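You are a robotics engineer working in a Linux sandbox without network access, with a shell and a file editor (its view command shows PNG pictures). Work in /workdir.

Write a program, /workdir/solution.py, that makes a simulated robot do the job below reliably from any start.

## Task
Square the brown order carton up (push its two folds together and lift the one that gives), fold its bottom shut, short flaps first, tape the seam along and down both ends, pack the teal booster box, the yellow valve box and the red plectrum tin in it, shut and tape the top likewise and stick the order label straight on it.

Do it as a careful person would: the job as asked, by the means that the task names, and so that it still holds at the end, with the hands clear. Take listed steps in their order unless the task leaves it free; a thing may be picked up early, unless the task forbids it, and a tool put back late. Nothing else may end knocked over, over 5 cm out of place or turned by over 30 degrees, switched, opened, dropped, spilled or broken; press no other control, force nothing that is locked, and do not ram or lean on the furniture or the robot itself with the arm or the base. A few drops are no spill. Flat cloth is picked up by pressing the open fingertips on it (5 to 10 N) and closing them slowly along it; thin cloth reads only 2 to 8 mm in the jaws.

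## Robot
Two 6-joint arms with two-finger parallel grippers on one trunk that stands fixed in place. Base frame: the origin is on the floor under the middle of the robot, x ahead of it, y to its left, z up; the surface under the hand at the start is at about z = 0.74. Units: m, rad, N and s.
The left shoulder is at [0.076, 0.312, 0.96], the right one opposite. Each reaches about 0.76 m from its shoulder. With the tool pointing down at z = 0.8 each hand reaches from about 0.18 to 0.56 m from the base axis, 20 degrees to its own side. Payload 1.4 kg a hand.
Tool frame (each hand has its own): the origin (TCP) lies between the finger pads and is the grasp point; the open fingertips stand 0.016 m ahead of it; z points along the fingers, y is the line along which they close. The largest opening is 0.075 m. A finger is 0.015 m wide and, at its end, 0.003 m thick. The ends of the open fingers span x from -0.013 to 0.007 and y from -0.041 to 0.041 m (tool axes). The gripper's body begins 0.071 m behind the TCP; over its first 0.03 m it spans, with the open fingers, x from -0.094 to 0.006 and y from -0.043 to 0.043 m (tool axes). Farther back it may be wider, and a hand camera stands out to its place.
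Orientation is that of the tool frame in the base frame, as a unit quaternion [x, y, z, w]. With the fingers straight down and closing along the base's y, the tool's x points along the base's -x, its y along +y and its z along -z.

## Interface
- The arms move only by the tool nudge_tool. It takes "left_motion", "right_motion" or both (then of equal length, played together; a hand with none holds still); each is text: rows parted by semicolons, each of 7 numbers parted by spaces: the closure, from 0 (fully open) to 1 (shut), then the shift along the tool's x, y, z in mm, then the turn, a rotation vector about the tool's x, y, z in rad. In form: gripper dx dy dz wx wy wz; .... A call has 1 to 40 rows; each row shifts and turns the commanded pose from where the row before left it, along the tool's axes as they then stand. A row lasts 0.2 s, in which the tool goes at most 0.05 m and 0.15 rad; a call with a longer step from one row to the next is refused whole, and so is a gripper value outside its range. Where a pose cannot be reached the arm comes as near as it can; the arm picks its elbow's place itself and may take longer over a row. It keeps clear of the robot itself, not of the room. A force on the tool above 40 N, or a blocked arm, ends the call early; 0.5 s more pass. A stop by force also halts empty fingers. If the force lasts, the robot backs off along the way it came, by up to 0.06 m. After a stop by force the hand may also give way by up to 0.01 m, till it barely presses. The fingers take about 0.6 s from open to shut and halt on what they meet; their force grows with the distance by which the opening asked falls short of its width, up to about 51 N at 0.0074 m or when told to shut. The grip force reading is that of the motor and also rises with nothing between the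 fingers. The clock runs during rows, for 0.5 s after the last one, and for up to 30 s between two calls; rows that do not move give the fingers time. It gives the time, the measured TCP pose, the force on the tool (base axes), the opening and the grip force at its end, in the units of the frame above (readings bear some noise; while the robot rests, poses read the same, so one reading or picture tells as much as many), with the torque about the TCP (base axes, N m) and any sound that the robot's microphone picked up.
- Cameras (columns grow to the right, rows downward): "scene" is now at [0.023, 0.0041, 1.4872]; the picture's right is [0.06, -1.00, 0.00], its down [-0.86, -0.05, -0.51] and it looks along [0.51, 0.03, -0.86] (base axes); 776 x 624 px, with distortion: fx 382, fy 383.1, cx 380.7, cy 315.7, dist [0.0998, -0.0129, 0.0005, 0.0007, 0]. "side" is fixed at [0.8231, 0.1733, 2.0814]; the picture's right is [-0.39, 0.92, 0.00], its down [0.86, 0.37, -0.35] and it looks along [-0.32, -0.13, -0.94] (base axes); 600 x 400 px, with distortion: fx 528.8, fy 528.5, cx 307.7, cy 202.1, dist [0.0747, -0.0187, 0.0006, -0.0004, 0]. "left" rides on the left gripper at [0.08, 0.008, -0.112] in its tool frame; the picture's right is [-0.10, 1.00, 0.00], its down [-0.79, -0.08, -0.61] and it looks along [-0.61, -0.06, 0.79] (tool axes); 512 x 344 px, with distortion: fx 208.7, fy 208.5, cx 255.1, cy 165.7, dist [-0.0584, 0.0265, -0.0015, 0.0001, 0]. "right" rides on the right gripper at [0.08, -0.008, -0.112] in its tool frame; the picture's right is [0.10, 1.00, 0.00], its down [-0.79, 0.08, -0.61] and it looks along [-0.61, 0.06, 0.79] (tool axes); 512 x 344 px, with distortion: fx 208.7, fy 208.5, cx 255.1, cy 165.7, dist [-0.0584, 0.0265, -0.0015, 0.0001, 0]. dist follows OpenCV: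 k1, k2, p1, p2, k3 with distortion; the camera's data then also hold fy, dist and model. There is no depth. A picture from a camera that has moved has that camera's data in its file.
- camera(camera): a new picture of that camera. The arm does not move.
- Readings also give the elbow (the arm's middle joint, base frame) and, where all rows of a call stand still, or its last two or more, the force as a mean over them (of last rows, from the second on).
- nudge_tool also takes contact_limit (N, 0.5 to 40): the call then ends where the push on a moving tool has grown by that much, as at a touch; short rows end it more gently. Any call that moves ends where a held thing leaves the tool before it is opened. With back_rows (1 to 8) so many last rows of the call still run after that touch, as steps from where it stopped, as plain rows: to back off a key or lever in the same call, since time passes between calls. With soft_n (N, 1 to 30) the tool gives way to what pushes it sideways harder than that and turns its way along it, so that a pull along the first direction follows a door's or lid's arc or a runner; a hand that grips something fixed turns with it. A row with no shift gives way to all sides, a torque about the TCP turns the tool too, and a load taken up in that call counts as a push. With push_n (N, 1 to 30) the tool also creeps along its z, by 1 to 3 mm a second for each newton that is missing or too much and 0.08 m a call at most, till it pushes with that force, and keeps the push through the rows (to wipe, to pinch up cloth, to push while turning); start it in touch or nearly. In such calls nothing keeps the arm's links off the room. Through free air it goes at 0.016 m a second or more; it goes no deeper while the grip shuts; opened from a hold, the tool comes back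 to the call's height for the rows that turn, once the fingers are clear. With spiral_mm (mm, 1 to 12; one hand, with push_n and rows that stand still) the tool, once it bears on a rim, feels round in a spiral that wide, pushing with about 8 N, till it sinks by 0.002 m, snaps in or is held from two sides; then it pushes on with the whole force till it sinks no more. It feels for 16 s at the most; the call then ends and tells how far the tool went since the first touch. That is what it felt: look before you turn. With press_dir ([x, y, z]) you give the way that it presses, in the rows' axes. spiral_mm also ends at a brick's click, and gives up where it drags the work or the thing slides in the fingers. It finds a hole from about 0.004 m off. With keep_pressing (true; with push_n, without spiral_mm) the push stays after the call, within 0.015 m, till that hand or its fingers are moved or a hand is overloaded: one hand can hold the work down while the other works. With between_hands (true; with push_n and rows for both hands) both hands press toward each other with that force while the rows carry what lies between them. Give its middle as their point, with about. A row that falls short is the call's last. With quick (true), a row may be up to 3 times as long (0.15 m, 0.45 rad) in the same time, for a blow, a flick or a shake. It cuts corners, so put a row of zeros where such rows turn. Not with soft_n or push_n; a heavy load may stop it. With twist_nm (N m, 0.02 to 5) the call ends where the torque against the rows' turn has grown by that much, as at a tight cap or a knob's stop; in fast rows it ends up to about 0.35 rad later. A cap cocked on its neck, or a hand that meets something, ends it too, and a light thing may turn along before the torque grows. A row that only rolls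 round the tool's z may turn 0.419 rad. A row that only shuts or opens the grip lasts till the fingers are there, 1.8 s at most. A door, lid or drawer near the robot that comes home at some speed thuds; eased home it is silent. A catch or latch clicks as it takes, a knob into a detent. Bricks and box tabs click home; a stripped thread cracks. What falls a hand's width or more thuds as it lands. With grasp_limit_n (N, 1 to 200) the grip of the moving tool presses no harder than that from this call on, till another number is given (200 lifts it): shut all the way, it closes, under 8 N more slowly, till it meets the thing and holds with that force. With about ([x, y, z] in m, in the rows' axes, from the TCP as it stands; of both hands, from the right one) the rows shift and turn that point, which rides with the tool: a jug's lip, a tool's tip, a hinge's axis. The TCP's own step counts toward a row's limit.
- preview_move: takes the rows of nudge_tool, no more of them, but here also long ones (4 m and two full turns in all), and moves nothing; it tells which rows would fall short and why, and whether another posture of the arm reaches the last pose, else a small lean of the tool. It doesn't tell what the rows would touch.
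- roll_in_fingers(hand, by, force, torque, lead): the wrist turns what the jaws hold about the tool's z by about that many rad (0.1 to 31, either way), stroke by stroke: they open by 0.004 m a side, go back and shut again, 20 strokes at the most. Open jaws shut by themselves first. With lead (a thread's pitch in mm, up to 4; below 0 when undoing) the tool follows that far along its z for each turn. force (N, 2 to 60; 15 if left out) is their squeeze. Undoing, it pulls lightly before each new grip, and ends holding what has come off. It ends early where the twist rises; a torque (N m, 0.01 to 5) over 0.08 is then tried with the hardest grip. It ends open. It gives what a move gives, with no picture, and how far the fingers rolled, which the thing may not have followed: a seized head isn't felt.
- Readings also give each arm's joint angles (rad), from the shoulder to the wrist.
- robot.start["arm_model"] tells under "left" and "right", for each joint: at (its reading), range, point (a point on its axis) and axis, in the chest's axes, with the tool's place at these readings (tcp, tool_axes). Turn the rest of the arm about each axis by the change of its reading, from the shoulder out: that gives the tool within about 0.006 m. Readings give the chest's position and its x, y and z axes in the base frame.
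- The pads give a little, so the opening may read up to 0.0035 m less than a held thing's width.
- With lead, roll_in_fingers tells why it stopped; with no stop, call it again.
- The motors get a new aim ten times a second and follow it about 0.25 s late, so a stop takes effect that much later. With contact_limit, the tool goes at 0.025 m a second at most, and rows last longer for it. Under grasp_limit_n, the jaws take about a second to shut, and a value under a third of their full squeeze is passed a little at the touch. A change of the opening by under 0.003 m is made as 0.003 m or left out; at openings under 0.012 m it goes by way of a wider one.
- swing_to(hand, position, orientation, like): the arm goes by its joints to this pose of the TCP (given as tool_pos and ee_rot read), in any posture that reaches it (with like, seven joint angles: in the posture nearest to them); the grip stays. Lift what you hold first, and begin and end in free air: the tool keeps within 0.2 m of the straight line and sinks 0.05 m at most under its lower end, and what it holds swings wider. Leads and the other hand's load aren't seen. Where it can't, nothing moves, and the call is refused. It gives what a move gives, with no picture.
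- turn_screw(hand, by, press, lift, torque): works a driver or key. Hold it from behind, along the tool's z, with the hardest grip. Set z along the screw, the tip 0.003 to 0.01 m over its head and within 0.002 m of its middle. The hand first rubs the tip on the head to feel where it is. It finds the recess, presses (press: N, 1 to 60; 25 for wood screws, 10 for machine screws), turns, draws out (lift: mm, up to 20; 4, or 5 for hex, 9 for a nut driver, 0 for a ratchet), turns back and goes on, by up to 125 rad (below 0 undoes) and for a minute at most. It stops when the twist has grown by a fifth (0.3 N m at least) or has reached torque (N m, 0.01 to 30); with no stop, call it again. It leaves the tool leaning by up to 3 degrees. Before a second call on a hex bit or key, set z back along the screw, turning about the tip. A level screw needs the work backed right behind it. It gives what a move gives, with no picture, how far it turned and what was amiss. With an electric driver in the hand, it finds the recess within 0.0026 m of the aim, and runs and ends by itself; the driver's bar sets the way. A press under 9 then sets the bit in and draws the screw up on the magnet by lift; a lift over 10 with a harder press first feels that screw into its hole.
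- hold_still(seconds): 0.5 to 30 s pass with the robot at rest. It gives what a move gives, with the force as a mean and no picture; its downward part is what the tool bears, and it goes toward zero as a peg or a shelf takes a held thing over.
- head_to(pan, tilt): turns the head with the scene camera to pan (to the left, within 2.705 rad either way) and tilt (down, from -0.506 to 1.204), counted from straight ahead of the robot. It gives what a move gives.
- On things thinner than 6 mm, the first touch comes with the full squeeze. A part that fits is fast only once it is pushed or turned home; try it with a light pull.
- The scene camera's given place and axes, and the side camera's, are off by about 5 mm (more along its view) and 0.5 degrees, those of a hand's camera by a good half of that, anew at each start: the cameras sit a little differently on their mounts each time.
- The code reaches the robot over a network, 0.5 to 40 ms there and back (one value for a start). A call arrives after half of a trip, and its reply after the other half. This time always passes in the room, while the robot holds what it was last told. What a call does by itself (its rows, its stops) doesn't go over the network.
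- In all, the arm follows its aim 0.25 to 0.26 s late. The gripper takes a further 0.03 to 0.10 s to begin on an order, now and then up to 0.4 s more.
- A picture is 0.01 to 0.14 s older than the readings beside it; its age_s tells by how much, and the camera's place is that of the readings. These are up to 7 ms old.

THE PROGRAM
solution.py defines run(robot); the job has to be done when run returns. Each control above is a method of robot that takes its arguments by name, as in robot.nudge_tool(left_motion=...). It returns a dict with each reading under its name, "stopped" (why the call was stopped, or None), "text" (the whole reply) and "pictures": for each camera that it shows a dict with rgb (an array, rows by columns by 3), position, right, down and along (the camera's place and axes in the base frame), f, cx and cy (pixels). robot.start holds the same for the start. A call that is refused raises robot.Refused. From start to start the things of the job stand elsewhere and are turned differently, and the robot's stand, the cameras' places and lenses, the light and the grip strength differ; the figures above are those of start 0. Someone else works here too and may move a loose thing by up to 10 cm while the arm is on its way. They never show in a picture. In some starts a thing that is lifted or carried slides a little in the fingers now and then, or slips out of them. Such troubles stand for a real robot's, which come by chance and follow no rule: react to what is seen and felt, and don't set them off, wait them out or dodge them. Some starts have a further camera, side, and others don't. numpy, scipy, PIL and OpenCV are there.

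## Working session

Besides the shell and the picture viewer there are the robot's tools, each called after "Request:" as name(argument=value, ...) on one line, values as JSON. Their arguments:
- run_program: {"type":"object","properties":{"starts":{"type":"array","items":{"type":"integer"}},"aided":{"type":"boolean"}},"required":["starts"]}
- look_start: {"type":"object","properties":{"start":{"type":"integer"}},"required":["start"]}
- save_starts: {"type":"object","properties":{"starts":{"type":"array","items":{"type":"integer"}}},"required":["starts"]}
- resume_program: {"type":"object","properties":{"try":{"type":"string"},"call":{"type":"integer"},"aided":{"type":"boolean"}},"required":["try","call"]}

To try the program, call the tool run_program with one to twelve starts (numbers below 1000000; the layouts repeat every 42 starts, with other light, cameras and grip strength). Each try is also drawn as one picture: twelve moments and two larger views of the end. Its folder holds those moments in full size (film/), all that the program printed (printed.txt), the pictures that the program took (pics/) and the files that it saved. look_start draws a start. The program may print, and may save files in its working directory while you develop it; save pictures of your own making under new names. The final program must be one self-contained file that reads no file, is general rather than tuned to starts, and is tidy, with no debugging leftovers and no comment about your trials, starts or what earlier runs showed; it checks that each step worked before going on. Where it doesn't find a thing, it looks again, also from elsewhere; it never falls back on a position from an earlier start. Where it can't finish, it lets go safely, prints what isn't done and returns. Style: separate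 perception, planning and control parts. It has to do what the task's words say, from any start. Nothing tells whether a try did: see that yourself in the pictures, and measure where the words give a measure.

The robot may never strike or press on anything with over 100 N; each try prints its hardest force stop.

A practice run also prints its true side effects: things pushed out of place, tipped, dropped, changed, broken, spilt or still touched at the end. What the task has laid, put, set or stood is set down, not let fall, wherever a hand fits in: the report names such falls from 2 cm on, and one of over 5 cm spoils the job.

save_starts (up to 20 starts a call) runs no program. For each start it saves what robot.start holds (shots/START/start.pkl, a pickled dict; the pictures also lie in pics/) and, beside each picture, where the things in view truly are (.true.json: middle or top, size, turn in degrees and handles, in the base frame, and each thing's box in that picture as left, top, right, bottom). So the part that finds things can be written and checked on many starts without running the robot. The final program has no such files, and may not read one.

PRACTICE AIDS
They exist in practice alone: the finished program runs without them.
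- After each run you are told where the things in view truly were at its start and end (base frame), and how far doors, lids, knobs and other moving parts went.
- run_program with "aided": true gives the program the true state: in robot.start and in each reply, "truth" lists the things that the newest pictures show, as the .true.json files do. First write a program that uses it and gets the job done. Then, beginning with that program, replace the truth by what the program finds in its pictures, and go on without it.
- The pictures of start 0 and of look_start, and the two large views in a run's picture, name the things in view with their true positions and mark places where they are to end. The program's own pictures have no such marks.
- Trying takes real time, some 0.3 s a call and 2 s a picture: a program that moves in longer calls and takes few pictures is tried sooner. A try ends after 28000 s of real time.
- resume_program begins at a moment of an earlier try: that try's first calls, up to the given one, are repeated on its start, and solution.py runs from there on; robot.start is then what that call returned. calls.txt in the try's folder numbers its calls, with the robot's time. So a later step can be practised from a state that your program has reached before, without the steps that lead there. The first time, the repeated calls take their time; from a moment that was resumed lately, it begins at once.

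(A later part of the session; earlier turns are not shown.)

Request:
run_program(starts=[25,26,27,29,30,32,33,34,35,36,37,38], aided=true)

```text
start 25: the program ran to its end; ended at 1159 s after 890 calls; force stops 0; side effects: none; picture: runs/090_start25/film.png
truly, at the start (base frame, m): brown order carton middle [0.43, -0.047, 0.742], turned -86.0 degrees; teal booster box middle [0.301, 0.253, 0.765], turned -91.0 degrees; brown order carton inside top [0.385, -0.05, 0.818], turned -86.0 degrees; yellow valve box middle [0.384, 0.251, 0.764], turned -91.0 degrees; red plectrum tin middle [0.466, 0.249, 0.755], turned -91.0 degrees; order label middle [0.62, -0.223, 0.815], turned -104.0 degrees; brown order carton back bottom flap middle [0.352, -0.202, 0.751], turned to 0.0 degrees (shut 90.0, open 0.0); brown order carton front bottom flap middle [0.341, -0.053, 0.742], turned to 0.0 degrees (shut 90.0, open 0.0); brown order carton left bottom flap middle [0.343, -0.018, 0.748], turned to 0.0 degrees (shut 90.0, open 0.0); brown order carton right bottom flap middle [0.358, -0.237, 0.744], turned to -0.0 degrees (shut 90.0, open 0.0); brown order carton back wall middle [0.44, -0.196, 0.751], turned to 178.0 degrees (shut 90.0, open 0.0); order tray middle [0.383, 0.251, 0.746], turned -91.0 degrees; brown order carton left wall middle [0.428, -0.012, 0.748], turned to 2.0 degrees (shut 90.0, open 0.0); brown order carton right wall middle [0.443, -0.232, 0.744], turned to 2.0 degrees (shut 90.0, open 0.0); brown order carton back top flap middle [0.529, -0.19, 0.751], turned to 0.0 degrees (shut 90.0, open 0.0); brown order carton front top flap middle [0.519, -0.041, 0.742], turned to 0.0 degrees (shut 90.0, open 0.0)
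truly, at the end (base frame, m): brown order carton middle [0.43, -0.067, 0.792], turned 168.0 degrees; teal booster box middle [0.42, 0.047, 0.768], turned -13.0 degrees; brown order carton inside top [0.447, 0.008, 0.748], turned 168.0 degrees; yellow valve box middle [0.392, -0.025, 0.767], turned -7.0 degrees; red plectrum tin middle [0.503, -0.039, 0.758], turned 170.0 degrees; order label middle [0.438, -0.022, 0.846], turned -102.0 degrees; kitchen scale tare button middle [0.494, 0.495, 0.899], slid to -0.0 (shut 0.0, open 0.002); cress seedling middle [0.2, -0.77, 0.913], turned 80.0 degrees; red tape gun middle [0.453, -0.428, 0.769], turned 2.0 degrees; order tray middle [0.383, 0.251, 0.746], turned -91.0 degrees; kitchen scale middle [0.58, 0.55, 0.889], turned -90.0 degrees
truly, parts that move: brown order carton back bottom flap turns from 90 (shut) to 0 (open) degrees: 0 at the start, -13.9 to 90.4 on the way, 90 at the end; brown order carton front bottom flap turns from 90 (shut) to 0 (open) degrees: 0 at the start, -0.8 to 90.5 on the way, 90 at the end; brown order carton left bottom flap turns from 90 (shut) to 0 (open) degrees: 0 at the start, 0 to 159.4 on the way, 89.7 at the end; brown order carton right bottom flap turns from 90 (shut) to 0 (open) degrees: -0 at the start, -0 to 152 on the way, 89.7 at the end; brown order carton back wall turns from 90 (shut) to 0 (open) degrees: 178 at the start, 45 to 178 on the way, 92.5 at the end; brown order carton left wall turns from 90 (shut) to 0 (open) degrees: 2 at the start, 2 to 135 on the way, 87.5 at the end; brown order carton right wall turns from 90 (shut) to 0 (open) degrees: 2 at the start, 2 to 135 on the way, 87.5 at the end; brown order carton back top flap turns from 90 (shut) to 0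 (open) degrees: 0 at the start, -2.6 to 90.3 on the way, 90.1 at the end
14 END 1156.0 real 2750

start 26: the program ran to its end; ended at 1126 s after 873 calls; force stops 0; side effects: none; picture: runs/090_start26/film.png
truly, at the start (base frame, m): brown order carton middle [0.383, 0.041, 0.742], turned -97.0 degrees; teal booster box middle [0.329, 0.279, 0.765], turned -69.0 degrees; brown order carton inside top [0.339, 0.046, 0.818], turned -97.0 degrees; yellow valve box middle [0.407, 0.308, 0.764], turned -69.0 degrees; red plectrum tin middle [0.484, 0.337, 0.755], turned -69.0 degrees; order label middle [0.61, -0.184, 0.815], turned -78.0 degrees; red tape gun middle [0.446, -0.35, 0.769], turned 0.0 degrees; order tray middle [0.406, 0.308, 0.746], turned -69.0 degrees; brown order carton left bottom flap middle [0.303, 0.085, 0.748], turned to 0.0 degrees (shut 90.0, open 0.0); cress seedling middle [0.2, -0.67, 0.913], turned 80.0 degrees; brown order carton left wall middle [0.387, 0.076, 0.748], turned to 2.0 degrees (shut 90.0, open 0.0); brown order carton front bottom flap middle [0.295, 0.051, 0.742], turned to 0.0 degrees (shut 90.0, open 0.0); brown order carton left top flap middle [0.471, 0.066, 0.748], turned to 0.0 degrees (shut 90.0, open 0.0); brown order carton right wall middle [0.362, -0.143, 0.744], turned to 2.0 degrees (shut 90.0, open 0.0); brown order carton right bottom flap middle [0.278, -0.133, 0.744], turned to -0.0 degrees (shut 90.0, open 0.0); brown order carton front top flap middle [0.471, 0.031, 0.742], turned to 0.0 degrees (shut 90.0, open 0.0)
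truly, at the end (base frame, m): brown order carton middle [0.386, -0.067, 0.792], turned 152.0 degrees; teal booster box middle [0.412, 0.048, 0.767], turned -27.0 degrees; brown order carton inside top [0.422, 0.002, 0.748], turned 152.0 degrees; yellow valve box middle [0.356, -0.015, 0.767], turned -27.0 degrees; red plectrum tin middle [0.463, -0.058, 0.758], turned 155.0 degrees; order label middle [0.408, -0.018, 0.846], turned -114.0 degrees; cress seedling middle [0.2, -0.67, 0.913], turned 80.0 degrees; kitchen scale tare button middle [0.494, 0.595, 0.899], slid to -0.0 (shut 0.0, open 0.002); order tray middle [0.406, 0.308, 0.746], turned -69.0 degrees; red tape gun middle [0.441, -0.351, 0.769], turned 0.0 degrees; heated propagator warmth selector middle [0.4, -0.771, 0.894], turned to 0.0 degrees (shut 0.0, open 150.0); kitchen scale middle [0.58, 0.65, 0.889], turned -90.0 degrees
truly, parts that move: brown order carton left bottom flap turns from 90 (shut) to 0 (open) degrees: 0 at the start, 0 to 156.5 on the way, 89.7 at the end; brown order carton left wall turns from 90 (shut) to 0 (open) degrees: 2 at the start, 2 to 135 on the way, 87.6 at the end; brown order carton front bottom flap turns from 90 (shut) to 0 (open) degrees: 0 at the start, -0.5 to 90.4 on the way, 90 at the end; brown order carton left top flap turns from 90 (shut) to 0 (open) degrees: 0 at the start, 0 to 145.1 on the way, 89.9 at the end; brown order carton right wall turns from 90 (shut) to 0 (open) degrees: 2 at the start, 2 to 92.1 on the way, 87.6 at the end; brown order carton right bottom flap turns from 90 (shut) to 0 (open) degrees: -0 at the start, -0 to 144.4 on the way, 89.7 at the end; brown order carton front top flap turns from 90 (shut) to 0 (open) degrees: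 0 at the start, -1.7 to 90.3 on the way, 90.2 at the end; kitchen scale tare button slides from 0 (shut) to 2 (open) mm: -0 at the start, -0 to -0 on the way, -0 at the end
14 END 1123.4 real 2574

start 27: the program ran to its end; ended at 1179 s after 889 calls; force stops 0; side effects: none; picture: runs/090_start27/film.png
truly, at the start (base frame, m): brown order carton middle [0.418, -0.037, 0.742], turned -91.0 degrees; teal booster box middle [0.394, 0.257, 0.765], turned -113.0 degrees; brown order carton inside top [0.373, -0.036, 0.818], turned -91.0 degrees; yellow valve box middle [0.471, 0.225, 0.764], turned -113.0 degrees; red plectrum tin middle [0.547, 0.193, 0.755], turned -113.0 degrees; order label middle [0.693, -0.257, 0.815], turned -80.0 degrees; brown order carton front bottom flap middle [0.329, -0.035, 0.742], turned to 0.0 degrees (shut 90.0, open 0.0); brown order carton left bottom flap middle [0.334, 0.0, 0.748], turned to 0.0 degrees (shut 90.0, open 0.0); brown order carton back bottom flap middle [0.326, -0.185, 0.751], turned to 0.0 degrees (shut 90.0, open 0.0); brown order carton left wall middle [0.419, -0.002, 0.748], turned to 2.0 degrees (shut 90.0, open 0.0); brown order carton back wall middle [0.415, -0.187, 0.751], turned to 178.0 degrees (shut 90.0, open 0.0); order tray middle [0.47, 0.225, 0.746], turned -113.0 degrees; brown order carton front top flap middle [0.507, -0.039, 0.742], turned to 0.0 degrees (shut 90.0, open 0.0); brown order carton left top flap middle [0.504, -0.004, 0.748], turned to 0.0 degrees (shut 90.0, open 0.0); brown order carton back top flap middle [0.503, -0.189, 0.751], turned to 0.0 degrees (shut 90.0, open 0.0); kitchen scale tare button middle [0.544, 0.545, 0.899], slid to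 -0.0 (shut 0.0, open 0.002)
truly, at the end (base frame, m): brown order carton middle [0.398, -0.092, 0.792], turned 158.0 degrees; teal booster box middle [0.409, 0.021, 0.767], turned -24.0 degrees; brown order carton inside top [0.426, -0.021, 0.748], turned 158.0 degrees; yellow valve box middle [0.366, -0.046, 0.767], turned -22.0 degrees; red plectrum tin middle [0.473, -0.079, 0.758], turned 159.0 degrees; order label middle [0.414, -0.05, 0.845], turned -111.0 degrees; cress seedling middle [0.25, -0.72, 0.913], turned 80.0 degrees; kitchen scale tare button middle [0.544, 0.545, 0.899], slid to -0.0 (shut 0.0, open 0.002); red tape gun middle [0.498, -0.406, 0.769], turned 0.0 degrees; order tray middle [0.47, 0.225, 0.746], turned -113.0 degrees
truly, parts that move: brown order carton front bottom flap turns from 90 (shut) to 0 (open) degrees: 0 at the start, -1.1 to 90.4 on the way, 90 at the end; brown order carton left bottom flap turns from 90 (shut) to 0 (open) degrees: 0 at the start, 0 to 146.2 on the way, 89.7 at the end; brown order carton back bottom flap turns from 90 (shut) to 0 (open) degrees: 0 at the start, -11.7 to 90.4 on the way, 90 at the end; brown order carton left wall turns from 90 (shut) to 0 (open) degrees: 2 at the start, 2 to 135 on the way, 87.4 at the end; brown order carton back wall turns from 90 (shut) to 0 (open) degrees: 178 at the start, 45 to 178 on the way, 92.5 at the end; brown order carton front top flap turns from 90 (shut) to 0 (open) degrees: 0 at the start, -2 to 90.3 on the way, 90.2 at the end; brown order carton left top flap turns from 90 (shut) to 0 (open) degrees: 0 at the start, 0 to 150.4 on the way, 90.1 at the end; brown order carton back top flap turns from 90 (shut) to 0 (open) degrees: 0 at the start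, -3.3 to 90.3 on the way, 90.1 at the end
14 END 1176.0 real 2597

start 29: the program ran to its end; ended at 1155 s after 892 calls; force stops 0; side effects: none; picture: runs/090_start29/film.png
truly, at the start (base frame, m): brown order carton middle [0.411, -0.008, 0.742], turned -82.0 degrees; teal booster box middle [0.353, 0.3, 0.765], turned -90.0 degrees; brown order carton inside top [0.367, -0.015, 0.818], turned -82.0 degrees; yellow valve box middle [0.436, 0.3, 0.764], turned -90.0 degrees; red plectrum tin middle [0.518, 0.3, 0.755], turned -90.0 degrees; order label middle [0.662, -0.213, 0.815], turned -79.0 degrees; brown order carton front bottom flap middle [0.323, -0.021, 0.742], turned to 0.0 degrees (shut 90.0, open 0.0); brown order carton back bottom flap middle [0.344, -0.169, 0.751], turned to 0.0 degrees (shut 90.0, open 0.0); brown order carton left bottom flap middle [0.322, 0.014, 0.748], turned to 0.0 degrees (shut 90.0, open 0.0); brown order carton right bottom flap middle [0.353, -0.203, 0.744], turned to -0.0 degrees (shut 90.0, open 0.0); brown order carton left wall middle [0.406, 0.027, 0.748], turned to 2.0 degrees (shut 90.0, open 0.0); brown order carton back wall middle [0.432, -0.157, 0.751], turned to 178.0 degrees (shut 90.0, open 0.0); order tray middle [0.435, 0.3, 0.746], turned -90.0 degrees; brown order carton right wall middle [0.437, -0.192, 0.744], turned to 2.0 degrees (shut 90.0, open 0.0); brown order carton left top flap middle [0.49, 0.039, 0.748], turned to 0.0 degrees (shut 90.0, open 0.0); brown order carton front top flap middle [0.499, 0.004, 0.742], turned to 0.0 degrees (shut 90.0, open 0.0)
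truly, at the end (base frame, m): brown order carton middle [0.388, -0.093, 0.792], turned 150.0 degrees; teal booster box middle [0.417, 0.019, 0.767], turned -30.0 degrees; brown order carton inside top [0.426, -0.026, 0.748], turned 150.0 degrees; yellow valve box middle [0.359, -0.041, 0.767], turned -25.0 degrees; red plectrum tin middle [0.466, -0.086, 0.758], turned 152.0 degrees; order label middle [0.417, -0.047, 0.845], turned -114.0 degrees; cress seedling middle [0.2, -0.67, 0.913], turned 80.0 degrees; kitchen scale tare button middle [0.494, 0.595, 0.899], slid to -0.0 (shut 0.0, open 0.002); red tape gun middle [0.452, -0.354, 0.769], turned 0.0 degrees; order tray middle [0.435, 0.3, 0.746], turned -90.0 degrees; heated propagator warmth selector middle [0.4, -0.771, 0.894], turned to 0.0 degrees (shut 0.0, open 150.0); kitchen scale middle [0.58, 0.65, 0.889], turned -90.0 degrees
truly, parts that move: brown order carton front bottom flap turns from 90 (shut) to 0 (open) degrees: 0 at the start, -0.7 to 90.4 on the way, 90 at the end; brown order carton back bottom flap turns from 90 (shut) to 0 (open) degrees: 0 at the start, -15.6 to 90.4 on the way, 90 at the end; brown order carton left bottom flap turns from 90 (shut) to 0 (open) degrees: 0 at the start, 0 to 156.1 on the way, 89.7 at the end; brown order carton right bottom flap turns from 90 (shut) to 0 (open) degrees: -0 at the start, -0 to 157.7 on the way, 89.7 at the end; brown order carton left wall turns from 90 (shut) to 0 (open) degrees: 2 at the start, 2 to 135 on the way, 87.4 at the end; brown order carton back wall turns from 90 (shut) to 0 (open) degrees: 178 at the start, 45 to 178 on the way, 92.6 at the end; brown order carton right wall turns from 90 (shut) to 0 (open) degrees: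 2 at the start, 2 to 135 on the way, 87.4 at the end; brown order carton left top flap turns from 90 (shut) to 0 (open) degrees: 0 at the start, 0 to 152.7 on the way, 91.4 at the end
9:    RETRY 704.6 the red plectrum tin was moved
14 END 1152.7 real 2748

start 30: the program ran to its end; ended at 1237 s after 957 calls; force stops 0; side effects: none; picture: runs/090_start30/film.png
truly, at the start (base frame, m): brown order carton middle [0.478, 0.034, 0.742], turned -93.0 degrees; teal booster box middle [0.406, 0.272, 0.765], turned -91.0 degrees; brown order carton inside top [0.433, 0.036, 0.818], turned -93.0 degrees; yellow valve box middle [0.489, 0.27, 0.764], turned -91.0 degrees; red plectrum tin middle [0.571, 0.268, 0.755], turned -91.0 degrees; order label middle [0.684, -0.191, 0.815], turned -80.0 degrees; brown order carton back bottom flap middle [0.38, -0.111, 0.751], turned to 0.0 degrees (shut 90.0, open 0.0); brown order carton front bottom flap middle [0.389, 0.039, 0.742], turned to 0.0 degrees (shut 90.0, open 0.0); brown order carton right bottom flap middle [0.382, -0.146, 0.744], turned to -0.0 degrees (shut 90.0, open 0.0); brown order carton left bottom flap middle [0.395, 0.074, 0.748], turned to 0.0 degrees (shut 90.0, open 0.0); brown order carton back wall middle [0.469, -0.116, 0.751], turned to 178.0 degrees (shut 90.0, open 0.0); brown order carton left wall middle [0.48, 0.069, 0.748], turned to 2.0 degrees (shut 90.0, open 0.0); brown order carton back top flap middle [0.558, -0.121, 0.751], turned to 0.0 degrees (shut 90.0, open 0.0); brown order carton front top flap middle [0.567, 0.028, 0.742], turned to 0.0 degrees (shut 90.0, open 0.0); brown order carton left top flap middle [0.565, 0.064, 0.748], turned to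 0.0 degrees (shut 90.0, open 0.0); kitchen scale tare button middle [0.594, 0.595, 0.899], slid to -0.0 (shut 0.0, open 0.002)
truly, at the end (base frame, m): brown order carton middle [0.409, -0.076, 0.792], turned 164.0 degrees; teal booster box middle [0.406, 0.037, 0.768], turned -15.0 degrees; brown order carton inside top [0.431, -0.002, 0.748], turned 164.0 degrees; yellow valve box middle [0.369, -0.031, 0.767], turned -10.0 degrees; red plectrum tin middle [0.481, -0.054, 0.758], turned 162.0 degrees; order label middle [0.424, -0.029, 0.846], turned -106.0 degrees; cress seedling middle [0.3, -0.67, 0.913], turned 80.0 degrees; moisture meter middle [-0.031, -0.668, 0.873], turned 170.0 degrees; order tray middle [0.488, 0.27, 0.746], turned -91.0 degrees; kitchen scale tare button middle [0.594, 0.595, 0.899], slid to -0.0 (shut 0.0, open 0.002); red tape gun middle [0.547, -0.352, 0.769], turned 0.0 degrees; heated propagator warmth selector middle [0.5, -0.771, 0.894], turned to 0.0 degrees (shut 0.0, open 150.0)
truly, parts that move: brown order carton back bottom flap turns from 90 (shut) to 0 (open) degrees: 0 at the start, -13.8 to 90.5 on the way, 90 at the end; brown order carton front bottom flap turns from 90 (shut) to 0 (open) degrees: 0 at the start, -0.9 to 90.5 on the way, 90 at the end; brown order carton right bottom flap turns from 90 (shut) to 0 (open) degrees: -0 at the start, -0 to 159.5 on the way, 89.7 at the end; brown order carton left bottom flap turns from 90 (shut) to 0 (open) degrees: 0 at the start, 0 to 160.8 on the way, 89.7 at the end; brown order carton back wall turns from 90 (shut) to 0 (open) degrees: 178 at the start, 45 to 178 on the way, 92.5 at the end; brown order carton left wall turns from 90 (shut) to 0 (open)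 degrees: 2 at the start, 2 to 135 on the way, 87.4 at the end; brown order carton back top flap turns from 90 (shut) to 0 (open) degrees: 0 at the start, -0.9 to 90.3 on the way, 90.1 at the end; brown order carton front top flap turns from 90 (shut) to 0 (open) degrees: 0 at the start, -2.3 to 90.4 on the way, 90.2 at the end
9:    RETRY 768.0 the red plectrum tin was moved
14 END 1235.0 real 2611

start 32: the program ran to its end; ended at 1246 s after 960 calls; force stops 0; side effects: none; picture: runs/090_start32/film.png
truly, at the start (base frame, m): brown order carton middle [0.484, 0.049, 0.742], turned -93.0 degrees; teal booster box middle [0.403, 0.35, 0.765], turned -90.0 degrees; brown order carton inside top [0.439, 0.051, 0.818], turned -93.0 degrees; yellow valve box middle [0.486, 0.35, 0.764], turned -90.0 degrees; red plectrum tin middle [0.568, 0.35, 0.755], turned -90.0 degrees; order label middle [0.682, -0.157, 0.815], turned -78.0 degrees; brown order carton back bottom flap middle [0.388, -0.097, 0.751], turned to 0.0 degrees (shut 90.0, open 0.0); brown order carton back wall middle [0.477, -0.101, 0.751], turned to 178.0 degrees (shut 90.0, open 0.0); brown order carton front bottom flap middle [0.395, 0.053, 0.742], turned to 0.0 degrees (shut 90.0, open 0.0); brown order carton left bottom flap middle [0.4, 0.088, 0.748], turned to 0.0 degrees (shut 90.0, open 0.0); order tray middle [0.485, 0.35, 0.746], turned -90.0 degrees; brown order carton left wall middle [0.485, 0.084, 0.748], turned to 2.0 degrees (shut 90.0, open 0.0); brown order carton back top flap middle [0.565, -0.105, 0.751], turned to 0.0 degrees (shut 90.0, open 0.0); brown order carton front top flap middle [0.572, 0.044, 0.742], turned to 0.0 degrees (shut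 90.0, open 0.0); red tape gun middle [0.495, -0.308, 0.769], turned 0.0 degrees; brown order carton left top flap middle [0.57, 0.08, 0.748], turned to 0.0 degrees (shut 90.0, open 0.0)
truly, at the end (base frame, m): brown order carton middle [0.398, -0.057, 0.792], turned 171.0 degrees; teal booster box middle [0.39, 0.062, 0.767], turned -6.0 degrees; brown order carton inside top [0.41, 0.019, 0.748], turned 171.0 degrees; yellow valve box middle [0.36, -0.018, 0.767], turned -7.0 degrees; red plectrum tin middle [0.467, -0.025, 0.758], turned 170.0 degrees; order label middle [0.407, -0.012, 0.845], turned -105.0 degrees; cress seedling middle [0.25, -0.62, 0.913], turned 80.0 degrees; heated propagator warmth selector middle [0.45, -0.721, 0.894], turned to 0.0 degrees (shut 0.0, open 150.0); order tray middle [0.485, 0.35, 0.746], turned -90.0 degrees; kitchen scale tare button middle [0.544, 0.645, 0.899], slid to -0.0 (shut 0.0, open 0.002); red tape gun middle [0.493, -0.306, 0.769], turned 0.0 degrees; heated propagator lamp switch middle [0.53, -0.714, 0.885], turned to -0.0 degrees (shut 0.0, open 48.0)
truly, parts that move: brown order carton back bottom flap turns from 90 (shut) to 0 (open) degrees: 0 at the start, -13.6 to 90.4 on the way, 90 at the end; brown order carton back wall turns from 90 (shut) to 0 (open) degrees: 178 at the start, 45 to 178 on the way, 92.5 at the end; brown order carton front bottom flap turns from 90 (shut) to 0 (open) degrees: 0 at the start, -0.7 to 90.5 on the way, 90 at the end; brown order carton left bottom flap turns from 90 (shut) to 0 (open) degrees: 0 at the start, 0 to 160.4 on the way, 89.7 at the end; brown order carton left wall turns from 90 (shut) to 0 (open) degrees: 2 at the start, 2 to 135 on the way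, 87.5 at the end; brown order carton back top flap turns from 90 (shut) to 0 (open) degrees: 0 at the start, -1.7 to 90.3 on the way, 90 at the end; brown order carton front top flap turns from 90 (shut) to 0 (open) degrees: 0 at the start, -1 to 90.4 on the way, 90.3 at the end; brown order carton left top flap turns from 90 (shut) to 0 (open) degrees: 0 at the start, 0 to 152.6 on the way, 91.4 at the end
1:    RETRY 148.0 the fingertip slipped over the fold
1:    RETRY 196.1 the fingertip slipped over the fold
14 END 1242.7 real 2759

start 33: the program ran to its end; ended at 1239 s after 1017 calls; force stops 0; side effects: mo carton right is still touched; picture: runs/090_start33/film.png
truly, at the start (base frame, m): brown order carton middle [0.425, -0.006, 0.742], turned -67.0 degrees; teal booster box middle [0.346, 0.263, 0.765], turned -91.0 degrees; brown order carton inside top [0.384, -0.023, 0.818], turned -67.0 degrees; yellow valve box middle [0.429, 0.262, 0.764], turned -91.0 degrees; red plectrum tin middle [0.511, 0.261, 0.755], turned -91.0 degrees; order label middle [0.712, -0.219, 0.815], turned -103.0 degrees; cress seedling middle [0.25, -0.72, 0.913], turned 80.0 degrees; order tray middle [0.428, 0.262, 0.746], turned -91.0 degrees; brown order carton left bottom flap middle [0.334, -0.007, 0.748], turned to 0.0 degrees (shut 90.0, open 0.0); brown order carton left wall middle [0.412, 0.027, 0.748], turned to 2.0 degrees (shut 90.0, open 0.0); red tape gun middle [0.496, -0.372, 0.769], turned 0.0 degrees; brown order carton front bottom flap middle [0.344, -0.041, 0.742], turned to 0.0 degrees (shut 90.0, open 0.0); brown order carton left top flap middle [0.49, 0.06, 0.748], turned to 0.0 degrees (shut 90.0, open 0.0); brown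 order carton right bottom flap middle [0.42, -0.209, 0.744], turned to -0.0 degrees (shut 90.0, open 0.0); brown order carton back bottom flap middle [0.402, -0.179, 0.751], turned to 0.0 degrees (shut 90.0, open 0.0); brown order carton front top flap middle [0.507, 0.029, 0.742], turned to 0.0 degrees (shut 90.0, open 0.0)
truly, at the end (base frame, m): brown order carton middle [0.262, -0.067, 0.792], turned 155.0 degrees; teal booster box middle [0.28, 0.038, 0.767], turned -29.0 degrees; yellow valve box middle [0.232, -0.018, 0.767], turned -20.0 degrees; red plectrum tin middle [0.337, -0.057, 0.758], turned 159.0 degrees; order label middle [0.428, -0.085, 0.831], turned -110.0 degrees; cress seedling middle [0.25, -0.72, 0.913], turned 80.0 degrees; kitchen scale tare button middle [0.544, 0.545, 0.899], slid to -0.0 (shut 0.0, open 0.002); order tray middle [0.428, 0.262, 0.746], turned -91.0 degrees; red tape gun middle [0.505, -0.376, 0.769], turned 0.0 degrees; brown order carton back wall middle [0.32, 0.075, 0.792], turned to 92.6 degrees (shut 90.0, open 0.0); brown order carton right top flap middle [0.224, 0.036, 0.839], turned to 89.8 degrees (shut 90.0, open 0.0); brown order carton back top flap middle [0.304, 0.04, 0.843], turned to 89.5 degrees (shut 90.0, open 0.0); brown order carton right wall middle [0.189, 0.051, 0.792], turned to 87.4 degrees (shut 90.0, open 0.0)
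truly, parts that move: brown order carton left bottom flap turns from 90 (shut) to 0 (open) degrees: 0 at the start, 0 to 164.4 on the way, 89.7 at the end; brown order carton left wall turns from 90 (shut) to 0 (open) degrees: 2 at the start, 2 to 135 on the way, 87.4 at the end; brown order carton front bottom flap turns from 90 (shut) to 0 (open) degrees: 0 at the start, -1.1 to 90.5 on the way, 90 at the end; brown order carton left top flap turns from 90 (shut) to 0 (open) degrees: 0 at the start, 0 to 155.8 on the way, 93.8 at the end; brown order carton right bottom flap turns from 90 (shut) to 0 (open) degrees: -0 at the start, -0 to 162.5 on the way, 89.9 at the end; brown order carton back bottom flap turns from 90 (shut) to 0 (open) degrees: 0 at the start, -6 to 90.6 on the way, 90 at the end; brown order carton front top flap turns from 90 (shut) to 0 (open) degrees: 0 at the start, -1.5 to 90.4 on the way, 90.2 at the end; kitchen scale tare button slides from 0 (shut) to 2 (open) mm: -0 at the start, -0 to -0 on the way, -0 at the end
14    > label_on FAILED the label on the carton is not to be seen [0.189, 0.148, 0.16, 0.263]
14    RETRY 1162.4 the label on the carton is not to be seen
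14    > label_on FAILED the label on the carton is not to be seen [0.176, 0.159, 0.193, 0.263]
14    RETRY 1176.8 the label on the carton is not to be seen
14    > label_on FAILED the label on the carton is not to be seen [0.173, 0.138, 0.188, 0.261]
14    RETRY 1188.9 the label on the carton is not to be seen
14    > label_on FAILED the label on the carton is not to be seen [0.172, 0.129, 0.148, 0.256]
14    RETRY 1201.3 the label on the carton is not to be seen
14    > label_on FAILED the label on the carton is not to be seen [0.169, 0.142, 0.178, 0.206]
14    RETRY 1214.1 the label on the carton is not to be seen
14    > label_on FAILED the label on the carton is not to be seen [0.153, 0.111, 0.157, 0.186]
14    RETRY 1227.7 the label on the carton is not to be seen
14 FAILED 14:sticking the label on the label on the carton is not to be seen

start 34: the program ran to its end; ended at 1286 s after 982 calls; force stops 0; side effects: none; picture: runs/090_start34/film.png
truly, at the start (base frame, m): brown order carton middle [0.49, -0.004, 0.742], turned -93.0 degrees; teal booster box middle [0.511, 0.318, 0.765], turned 115.0 degrees; brown order carton inside top [0.446, -0.001, 0.818], turned -93.0 degrees; yellow valve box middle [0.436, 0.283, 0.764], turned 115.0 degrees; red plectrum tin middle [0.362, 0.248, 0.755], turned 115.0 degrees; order label middle [0.687, -0.137, 0.815], turned -76.0 degrees; brown order carton back bottom flap middle [0.394, -0.149, 0.751], turned to 0.0 degrees (shut 90.0, open 0.0); brown order carton front bottom flap middle [0.402, 0.001, 0.742], turned to 0.0 degrees (shut 90.0, open 0.0); brown order carton right bottom flap middle [0.396, -0.184, 0.744], turned to -0.0 degrees (shut 90.0, open 0.0); brown order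 carton left bottom flap middle [0.407, 0.036, 0.748], turned to 0.0 degrees (shut 90.0, open 0.0); brown order carton back wall middle [0.483, -0.153, 0.751], turned to 178.0 degrees (shut 90.0, open 0.0); kitchen scale tare button middle [0.544, 0.595, 0.899], slid to -0.0 (shut 0.0, open 0.002); brown order carton left wall middle [0.492, 0.031, 0.748], turned to 2.0 degrees (shut 90.0, open 0.0); order tray middle [0.437, 0.283, 0.746], turned 115.0 degrees; brown order carton back top flap middle [0.572, -0.158, 0.751], turned to 0.0 degrees (shut 90.0, open 0.0); brown order carton front top flap middle [0.579, -0.008, 0.742], turned to 0.0 degrees (shut 90.0, open 0.0)
truly, at the end (base frame, m): brown order carton middle [0.416, -0.057, 0.792], turned 170.0 degrees; teal booster box middle [0.401, 0.059, 0.768], turned 170.0 degrees; brown order carton inside top [0.428, 0.019, 0.748], turned 170.0 degrees; yellow valve box middle [0.37, -0.016, 0.767], turned 175.0 degrees; red plectrum tin middle [0.486, -0.024, 0.758], turned 174.0 degrees; order label middle [0.42, -0.005, 0.845], turned -97.0 degrees; cress seedling middle [0.25, -0.67, 0.913], turned 80.0 degrees; kitchen scale tare button middle [0.544, 0.595, 0.899], slid to -0.0 (shut 0.0, open 0.002); order tray middle [0.446, 0.285, 0.746], turned 115.0 degrees; red tape gun middle [0.492, -0.35, 0.769], turned -1.0 degrees; heated propagator warmth selector middle [0.45, -0.771, 0.894], turned to 0.0 degrees (shut 0.0, open 150.0)
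truly, parts that move: brown order carton back bottom flap turns from 90 (shut) to 0 (open) degrees: 0 at the start, -13 to 90.5 on the way, 90 at the end; brown order carton front bottom flap turns from 90 (shut) to 0 (open) degrees: 0 at the start, -1.5 to 90.5 on the way, 90 at the end; brown order carton right bottom flap turns from 90 (shut) to 0 (open) degrees: -0 at the start, -0 to 158.5 on the way, 89.7 at the end; brown order carton left bottom flap turns from 90 (shut) to 0 (open) degrees: 0 at the start, 0 to 157.6 on the way, 89.7 at the end; brown order carton back wall turns from 90 (shut) to 0 (open) degrees: 178 at the start, 45 to 178 on the way, 92.5 at the end; kitchen scale tare button slides from 0 (shut) to 2 (open) mm: -0 at the start, -0 to -0 on the way, -0 at the end; brown order carton left wall turns from 90 (shut) to 0 (open) degrees: 2 at the start, 2 to 135 on the way, 87.5 at the end; brown order carton back top flap turns from 90 (shut) to 0 (open) degrees: 0 at the start, -1.3 to 90.3 on the way, 90.1 at the end
1:    RETRY 157.3 the fingertip slipped over the fold
1:    RETRY 208.6 the fingertip slipped over the fold
14 END 1282.8 real 2951

start 35: the program ran to its end; ended at 1148 s after 888 calls; force stops 0; side effects: none; picture: runs/090_start35/film.png
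truly, at the start (base frame, m): brown order carton middle [0.475, 0.09, 0.742], turned -105.0 degrees; teal booster box middle [0.348, 0.322, 0.765], turned -83.0 degrees; brown order carton inside top [0.432, 0.102, 0.818], turned -105.0 degrees; yellow valve box middle [0.43, 0.332, 0.764], turned -83.0 degrees; red plectrum tin middle [0.511, 0.342, 0.755], turned -83.0 degrees; order label middle [0.699, -0.146, 0.815], turned -73.0 degrees; brown order carton back bottom flap middle [0.35, -0.031, 0.751], turned to 0.0 degrees (shut 90.0, open 0.0); brown order carton back wall middle [0.436, -0.055, 0.751], turned to 178.0 degrees (shut 90.0, open 0.0); brown order carton front bottom flap middle [0.39, 0.113, 0.742], turned to 0.0 degrees (shut 90.0, open 0.0); brown order carton left bottom flap middle [0.403, 0.146, 0.748], turned to 0.0 degrees (shut 90.0, open 0.0); kitchen scale tare button middle [0.544, 0.595, 0.899], slid to -0.0 (shut 0.0, open 0.002); brown order carton left wall middle [0.485, 0.124, 0.748], turned to 2.0 degrees (shut 90.0, open 0.0); brown order carton back top flap middle [0.521, -0.078, 0.751], turned to 0.0 degrees (shut 90.0, open 0.0); brown order carton front top flap middle [0.561, 0.066, 0.742], turned to 0.0 degrees (shut 90.0, open 0.0); brown order carton left top flap middle [0.566, 0.101, 0.748], turned to 0.0 degrees (shut 90.0, open 0.0); order tray middle [0.429, 0.332, 0.746], turned -83.0 degrees
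truly, at the end (base frame, m): brown order carton middle [0.365, -0.077, 0.792], turned 155.0 degrees; teal booster box middle [0.382, 0.037, 0.768], turned -23.0 degrees; brown order carton inside top [0.397, -0.008, 0.748], turned 155.0 degrees; yellow valve box middle [0.333, -0.027, 0.767], turned -20.0 degrees; red plectrum tin middle [0.441, -0.065, 0.758], turned 156.0 degrees; order label middle [0.384, -0.03, 0.845], turned -111.0 degrees; cress seedling middle [0.25, -0.67, 0.913], turned 80.0 degrees; order tray middle [0.429, 0.332, 0.746], turned -83.0 degrees; moisture meter middle [-0.081, -0.668, 0.873], turned 170.0 degrees; kitchen scale tare button middle [0.544, 0.595, 0.899], slid to -0.0 (shut 0.0, open 0.002); red tape gun middle [0.506, -0.326, 0.769], turned -4.0 degrees; heated propagator warmth selector middle [0.45, -0.771, 0.894], turned to 0.0 degrees (shut 0.0, open 150.0)
truly, parts that move: brown order carton back bottom flap turns from 90 (shut) to 0 (open) degrees: 0 at the start, -14.6 to 90.4 on the way, 90 at the end; brown order carton back wall turns from 90 (shut) to 0 (open) degrees: 178 at the start, 45 to 178 on the way, 92.6 at the end; brown order carton front bottom flap turns from 90 (shut) to 0 (open) degrees: 0 at the start, -0.6 to 90.4 on the way, 90 at the end; brown order carton left bottom flap turns from 90 (shut) to 0 (open) degrees: 0 at the start, 0 to 152.9 on the way, 89.7 at the end; kitchen scale tare button slides from 0 (shut) to 2 (open) mm: -0 at the start, -0 to -0 on the way, -0 at the end; brown order carton left wall turns from 90 (shut) to 0 (open) degrees: 2 at the start, 2 to 135 on the way, 87.4 at the end; brown order carton back top flap turns from 90 (shut) to 0 (open) degrees: 0 at the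 start, -0.3 to 90.3 on the way, 90.1 at the end; brown order carton front top flap turns from 90 (shut) to 0 (open) degrees: 0 at the start, -1.4 to 90.3 on the way, 90.2 at the end
14 END 1145.3 real 2517

start 36: the program ran to its end; ended at 1124 s after 872 calls; force stops 0; side effects: none; picture: runs/090_start36/film.png
truly, at the start (base frame, m): brown order carton middle [0.465, 0.04, 0.742], turned -90.0 degrees; teal booster box middle [0.403, 0.3, 0.765], turned -90.0 degrees; brown order carton inside top [0.42, 0.04, 0.818], turned -90.0 degrees; yellow valve box middle [0.486, 0.3, 0.764], turned -90.0 degrees; red plectrum tin middle [0.568, 0.3, 0.755], turned -90.0 degrees; order label middle [0.669, -0.2, 0.815], turned -90.0 degrees; order tray middle [0.485, 0.3, 0.746], turned -90.0 degrees; brown order carton back bottom flap middle [0.376, -0.11, 0.751], turned to 0.0 degrees (shut 90.0, open 0.0); brown order carton front bottom flap middle [0.376, 0.04, 0.742], turned to 0.0 degrees (shut 90.0, open 0.0); brown order carton right bottom flap middle [0.38, -0.145, 0.744], turned to -0.0 degrees (shut 90.0, open 0.0); brown order carton left bottom flap middle [0.38, 0.075, 0.748], turned to 0.0 degrees (shut 90.0, open 0.0); brown order carton left wall middle [0.465, 0.075, 0.748], turned to 2.0 degrees (shut 90.0, open 0.0); brown order carton back wall middle [0.465, -0.11, 0.751], turned to 178.0 degrees (shut 90.0, open 0.0); brown order carton left top flap middle [0.55, 0.075, 0.748], turned to 0.0 degrees (shut 90.0, open 0.0); kitchen scale tare button middle [0.544, 0.595, 0.899], slid to -0.0 (shut 0.0, open 0.002); brown order carton back top flap middle [0.554, -0.11, 0.751], turned to 0.0 degrees (shut 90.0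, open 0.0)
truly, at the end (base frame, m): brown order carton middle [0.406, -0.068, 0.792], turned 163.0 degrees; teal booster box middle [0.413, 0.053, 0.767], turned -15.0 degrees; brown order carton inside top [0.428, 0.006, 0.748], turned 163.0 degrees; yellow valve box middle [0.369, -0.022, 0.767], turned -12.0 degrees; red plectrum tin middle [0.481, -0.044, 0.758], turned 165.0 degrees; order label middle [0.423, -0.018, 0.845], turned -102.0 degrees; cress seedling middle [0.25, -0.67, 0.913], turned 80.0 degrees; moisture meter middle [-0.081, -0.668, 0.873], turned 170.0 degrees; kitchen scale tare button middle [0.544, 0.595, 0.899], slid to -0.0 (shut 0.0, open 0.002); red tape gun middle [0.493, -0.351, 0.769], turned 0.0 degrees; order tray middle [0.485, 0.3, 0.746], turned -90.0 degrees
truly, parts that move: brown order carton back bottom flap turns from 90 (shut) to 0 (open) degrees: 0 at the start, -14 to 90.4 on the way, 90 at the end; brown order carton front bottom flap turns from 90 (shut) to 0 (open) degrees: 0 at the start, -0.8 to 90.5 on the way, 90 at the end; brown order carton right bottom flap turns from 90 (shut) to 0 (open) degrees: -0 at the start, -0 to 155.1 on the way, 89.7 at the end; brown order carton left bottom flap turns from 90 (shut) to 0 (open) degrees: 0 at the start, 0 to 159.9 on the way, 89.7 at the end; brown order carton left wall turns from 90 (shut) to 0 (open) degrees: 2 at the start, 2 to 135 on the way, 87.5 at the end; brown order carton back wall turns from 90 (shut) to 0 (open) degrees: 178 at the start, 45 to 178 on the way, 92.5 at the end; brown order carton left top flap turns from 90 (shut) to 0 (open) degrees: 0 at the start, 0 to 149.1 on the way, 89.9 at the end; kitchen scale tare button slides from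 0 (shut) to 2 (open) mm: -0 at the start, -0 to -0 on the way, -0 at the end
14 END 1121.7 real 2457

start 37: the program ran to its end; ended at 1266 s after 943 calls; force stops 1, the hardest at 40 N; side effects: none; picture: runs/090_start37/film.png
truly, at the start (base frame, m): brown order carton middle [0.494, 0.037, 0.742], turned -106.0 degrees; teal booster box middle [0.403, 0.3, 0.765], turned -90.0 degrees; brown order carton inside top [0.451, 0.05, 0.818], turned -106.0 degrees; yellow valve box middle [0.486, 0.3, 0.764], turned -90.0 degrees; red plectrum tin middle [0.568, 0.3, 0.755], turned -90.0 degrees; order label middle [0.645, -0.162, 0.815], turned -95.0 degrees; kitchen scale tare button middle [0.544, 0.595, 0.899], slid to -0.0 (shut 0.0, open 0.002); red tape gun middle [0.503, -0.325, 0.769], turned -2.0 degrees; heated propagator lamp switch middle [0.53, -0.764, 0.885], turned to -0.0 degrees (shut 0.0, open 48.0); kitchen scale middle [0.63, 0.65, 0.889], turned -90.0 degrees; brown order carton right wall middle [0.441, -0.14, 0.744], turned to 2.0 degrees (shut 90.0, open 0.0); brown order carton right top flap middle [0.523, -0.164, 0.744], turned to -0.0 degrees (shut 90.0, open 0.0); brown order carton right bottom flap middle [0.36, -0.116, 0.744], turned to -0.0 degrees (shut 90.0, open 0.0); order tray middle [0.485, 0.3, 0.746], turned -90.0 degrees; brown order carton back wall middle [0.451, -0.106, 0.751], turned to 178.0 degrees (shut 90.0, open 0.0); brown order carton back top flap middle [0.537, -0.132, 0.751], turned to 0.0 degrees (shut 90.0, open 0.0)
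truly, at the end (base frame, m): brown order carton middle [0.435, -0.021, 0.792], turned 171.0 degrees; teal booster box middle [0.431, 0.098, 0.767], turned -10.0 degrees; brown order carton inside top [0.447, 0.055, 0.748], turned 171.0 degrees; yellow valve box middle [0.394, 0.017, 0.767], turned -5.0 degrees; red plectrum tin middle [0.507, 0.012, 0.758], turned 174.0 degrees; order label middle [0.443, 0.032, 0.845], turned -98.0 degrees; cress seedling middle [0.25, -0.67, 0.913], turned 80.0 degrees; kitchen scale tare button middle [0.544, 0.595, 0.899], slid to -0.0 (shut 0.0, open 0.002); red tape gun middle [0.496, -0.32, 0.769], turned -3.0 degrees; order tray middle [0.485, 0.3, 0.746], turned -90.0 degrees; heated propagator warmth selector middle [0.45, -0.771, 0.894], turned to 0.0 degrees (shut 0.0, open 150.0); brown order carton right top flap middle [0.374, 0.067, 0.839], turned to 89.9 degrees (shut 90.0, open 0.0); brown order carton right wall middle [0.336, 0.072, 0.792], turned to 89.4 degrees (shut 90.0, open 0.0); brown order carton back wall middle [0.458, 0.131, 0.792], turned to 90.6 degrees (shut 90.0, open 0.0)
truly, parts that move: kitchen scale tare button slides from 0 (shut) to 2 (open) mm: -0 at the start, -0 to -0 on the way, -0 at the end; heated propagator lamp switch turns from 0 (shut) to 48 (open) degrees: -0 at the start, -0 to -0 on the way, -0 at the end; brown order carton right wall turns from 90 (shut) to 0 (open) degrees: 2 at the start, 2 to 92.2 on the way, 89.4 at the end; brown order carton right top flap turns from 90 (shut) to 0 (open) degrees: -0 at the start, -1.4 to 129.9 on the way, 89.9 at the end; brown order carton right bottom flap turns from 90 (shut) to 0 (open) degrees: -0 at the start, -0 to 142.5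 on the way, 89.7 at the end; brown order carton back wall turns from 90 (shut) to 0 (open) degrees: 178 at the start, 45 to 178 on the way, 90.6 at the end; brown order carton back top flap turns from 90 (shut) to 0 (open) degrees: 0 at the start, -1.3 to 90.3 on the way, 90.1 at the end; brown order carton left bottom flap turns from 90 (shut) to 0 (open) degrees: 0 at the start, 0 to 159.7 on the way, 89.7 at the end
1:    RETRY 152.7 stopped in row 4 (left hand): the force on the tool passed its limit at 40 N (the readings are from after the stop); the commanded pose is now the measured one
11    RETRY 970.7 a long flap is stuck
14 END 1263.9 real 2774

start 38: the program ran to its end; ended at 1173 s after 892 calls; force stops 0; side effects: none; picture: runs/090_start38/film.png
truly, at the start (base frame, m): brown order carton middle [0.435, 0.057, 0.742], turned -110.0 degrees; teal booster box middle [0.403, 0.35, 0.765], turned -90.0 degrees; brown order carton inside top [0.393, 0.072, 0.818], turned -110.0 degrees; yellow valve box middle [0.486, 0.35, 0.764], turned -90.0 degrees; red plectrum tin middle [0.568, 0.35, 0.755], turned -90.0 degrees; order label middle [0.708, -0.127, 0.815], turned -86.0 degrees; brown order carton back bottom flap middle [0.3, -0.053, 0.751], turned to 0.0 degrees (shut 90.0, open 0.0); brown order carton right bottom flap middle [0.292, -0.088, 0.744], turned to -0.0 degrees (shut 90.0, open 0.0); brown order carton back wall middle [0.384, -0.084, 0.751], turned to 178.0 degrees (shut 90.0, open 0.0); order tray middle [0.485, 0.35, 0.746], turned -90.0 degrees; brown order carton front bottom flap middle [0.352, 0.087, 0.742], turned to 0.0 degrees (shut 90.0, open 0.0); brown order carton back top flap middle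 [0.467, -0.115, 0.751], turned to 0.0 degrees (shut 90.0, open 0.0); brown order carton left bottom flap middle [0.368, 0.119, 0.748], turned to 0.0 degrees (shut 90.0, open 0.0); brown order carton left wall middle [0.447, 0.09, 0.748], turned to 2.0 degrees (shut 90.0, open 0.0); brown order carton front top flap middle [0.519, 0.026, 0.742], turned to 0.0 degrees (shut 90.0, open 0.0); kitchen scale tare button middle [0.544, 0.645, 0.899], slid to -0.0 (shut 0.0, open 0.002)
truly, at the end (base frame, m): brown order carton middle [0.362, -0.06, 0.792], turned 159.0 degrees; teal booster box middle [0.376, 0.055, 0.767], turned -22.0 degrees; brown order carton inside top [0.39, 0.012, 0.748], turned 159.0 degrees; yellow valve box middle [0.329, -0.014, 0.767], turned -17.0 degrees; red plectrum tin middle [0.437, -0.045, 0.758], turned 159.0 degrees; order label middle [0.382, -0.014, 0.846], turned -111.0 degrees; cress seedling middle [0.25, -0.62, 0.913], turned 80.0 degrees; order tray middle [0.485, 0.35, 0.746], turned -90.0 degrees; kitchen scale tare button middle [0.544, 0.645, 0.899], slid to -0.0 (shut 0.0, open 0.002); red tape gun middle [0.504, -0.276, 0.769], turned 0.0 degrees; heated propagator lamp switch middle [0.53, -0.714, 0.885], turned to -0.0 degrees (shut 0.0, open 48.0)
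truly, parts that move: brown order carton back bottom flap turns from 90 (shut) to 0 (open) degrees: 0 at the start, -15.6 to 90.4 on the way, 90 at the end; brown order carton right bottom flap turns from 90 (shut) to 0 (open) degrees: -0 at the start, -0 to 158 on the way, 89.7 at the end; brown order carton back wall turns from 90 (shut) to 0 (open) degrees: 178 at the start, 45 to 178 on the way, 92.5 at the end; brown order carton front bottom flap turns from 90 (shut) to 0 (open) degrees: 0 at the start, -1.7 to 90.4 on the way, 90 at the end; brown order carton back top flap turns from 90 (shut) to 0 (open) degrees: 0 at the start, -1.8 to 90.3 on the way, 90.1 at the end; brown order carton left bottom flap turns from 90 (shut) to 0 (open) degrees: 0 at the start, 0 to 156.2 on the way, 89.7 at the end; brown order carton left wall turns from 90 (shut) to 0 (open) degrees: 2 at the start, 2 to 135 on the way, 87.5 at the end; brown order carton front top flap turns from 90 (shut) to 0 (open) degrees: 0 at the start, -1.6 to 90.3 on the way, 90.2 at the end
14 END 1170.1 real 2508
```

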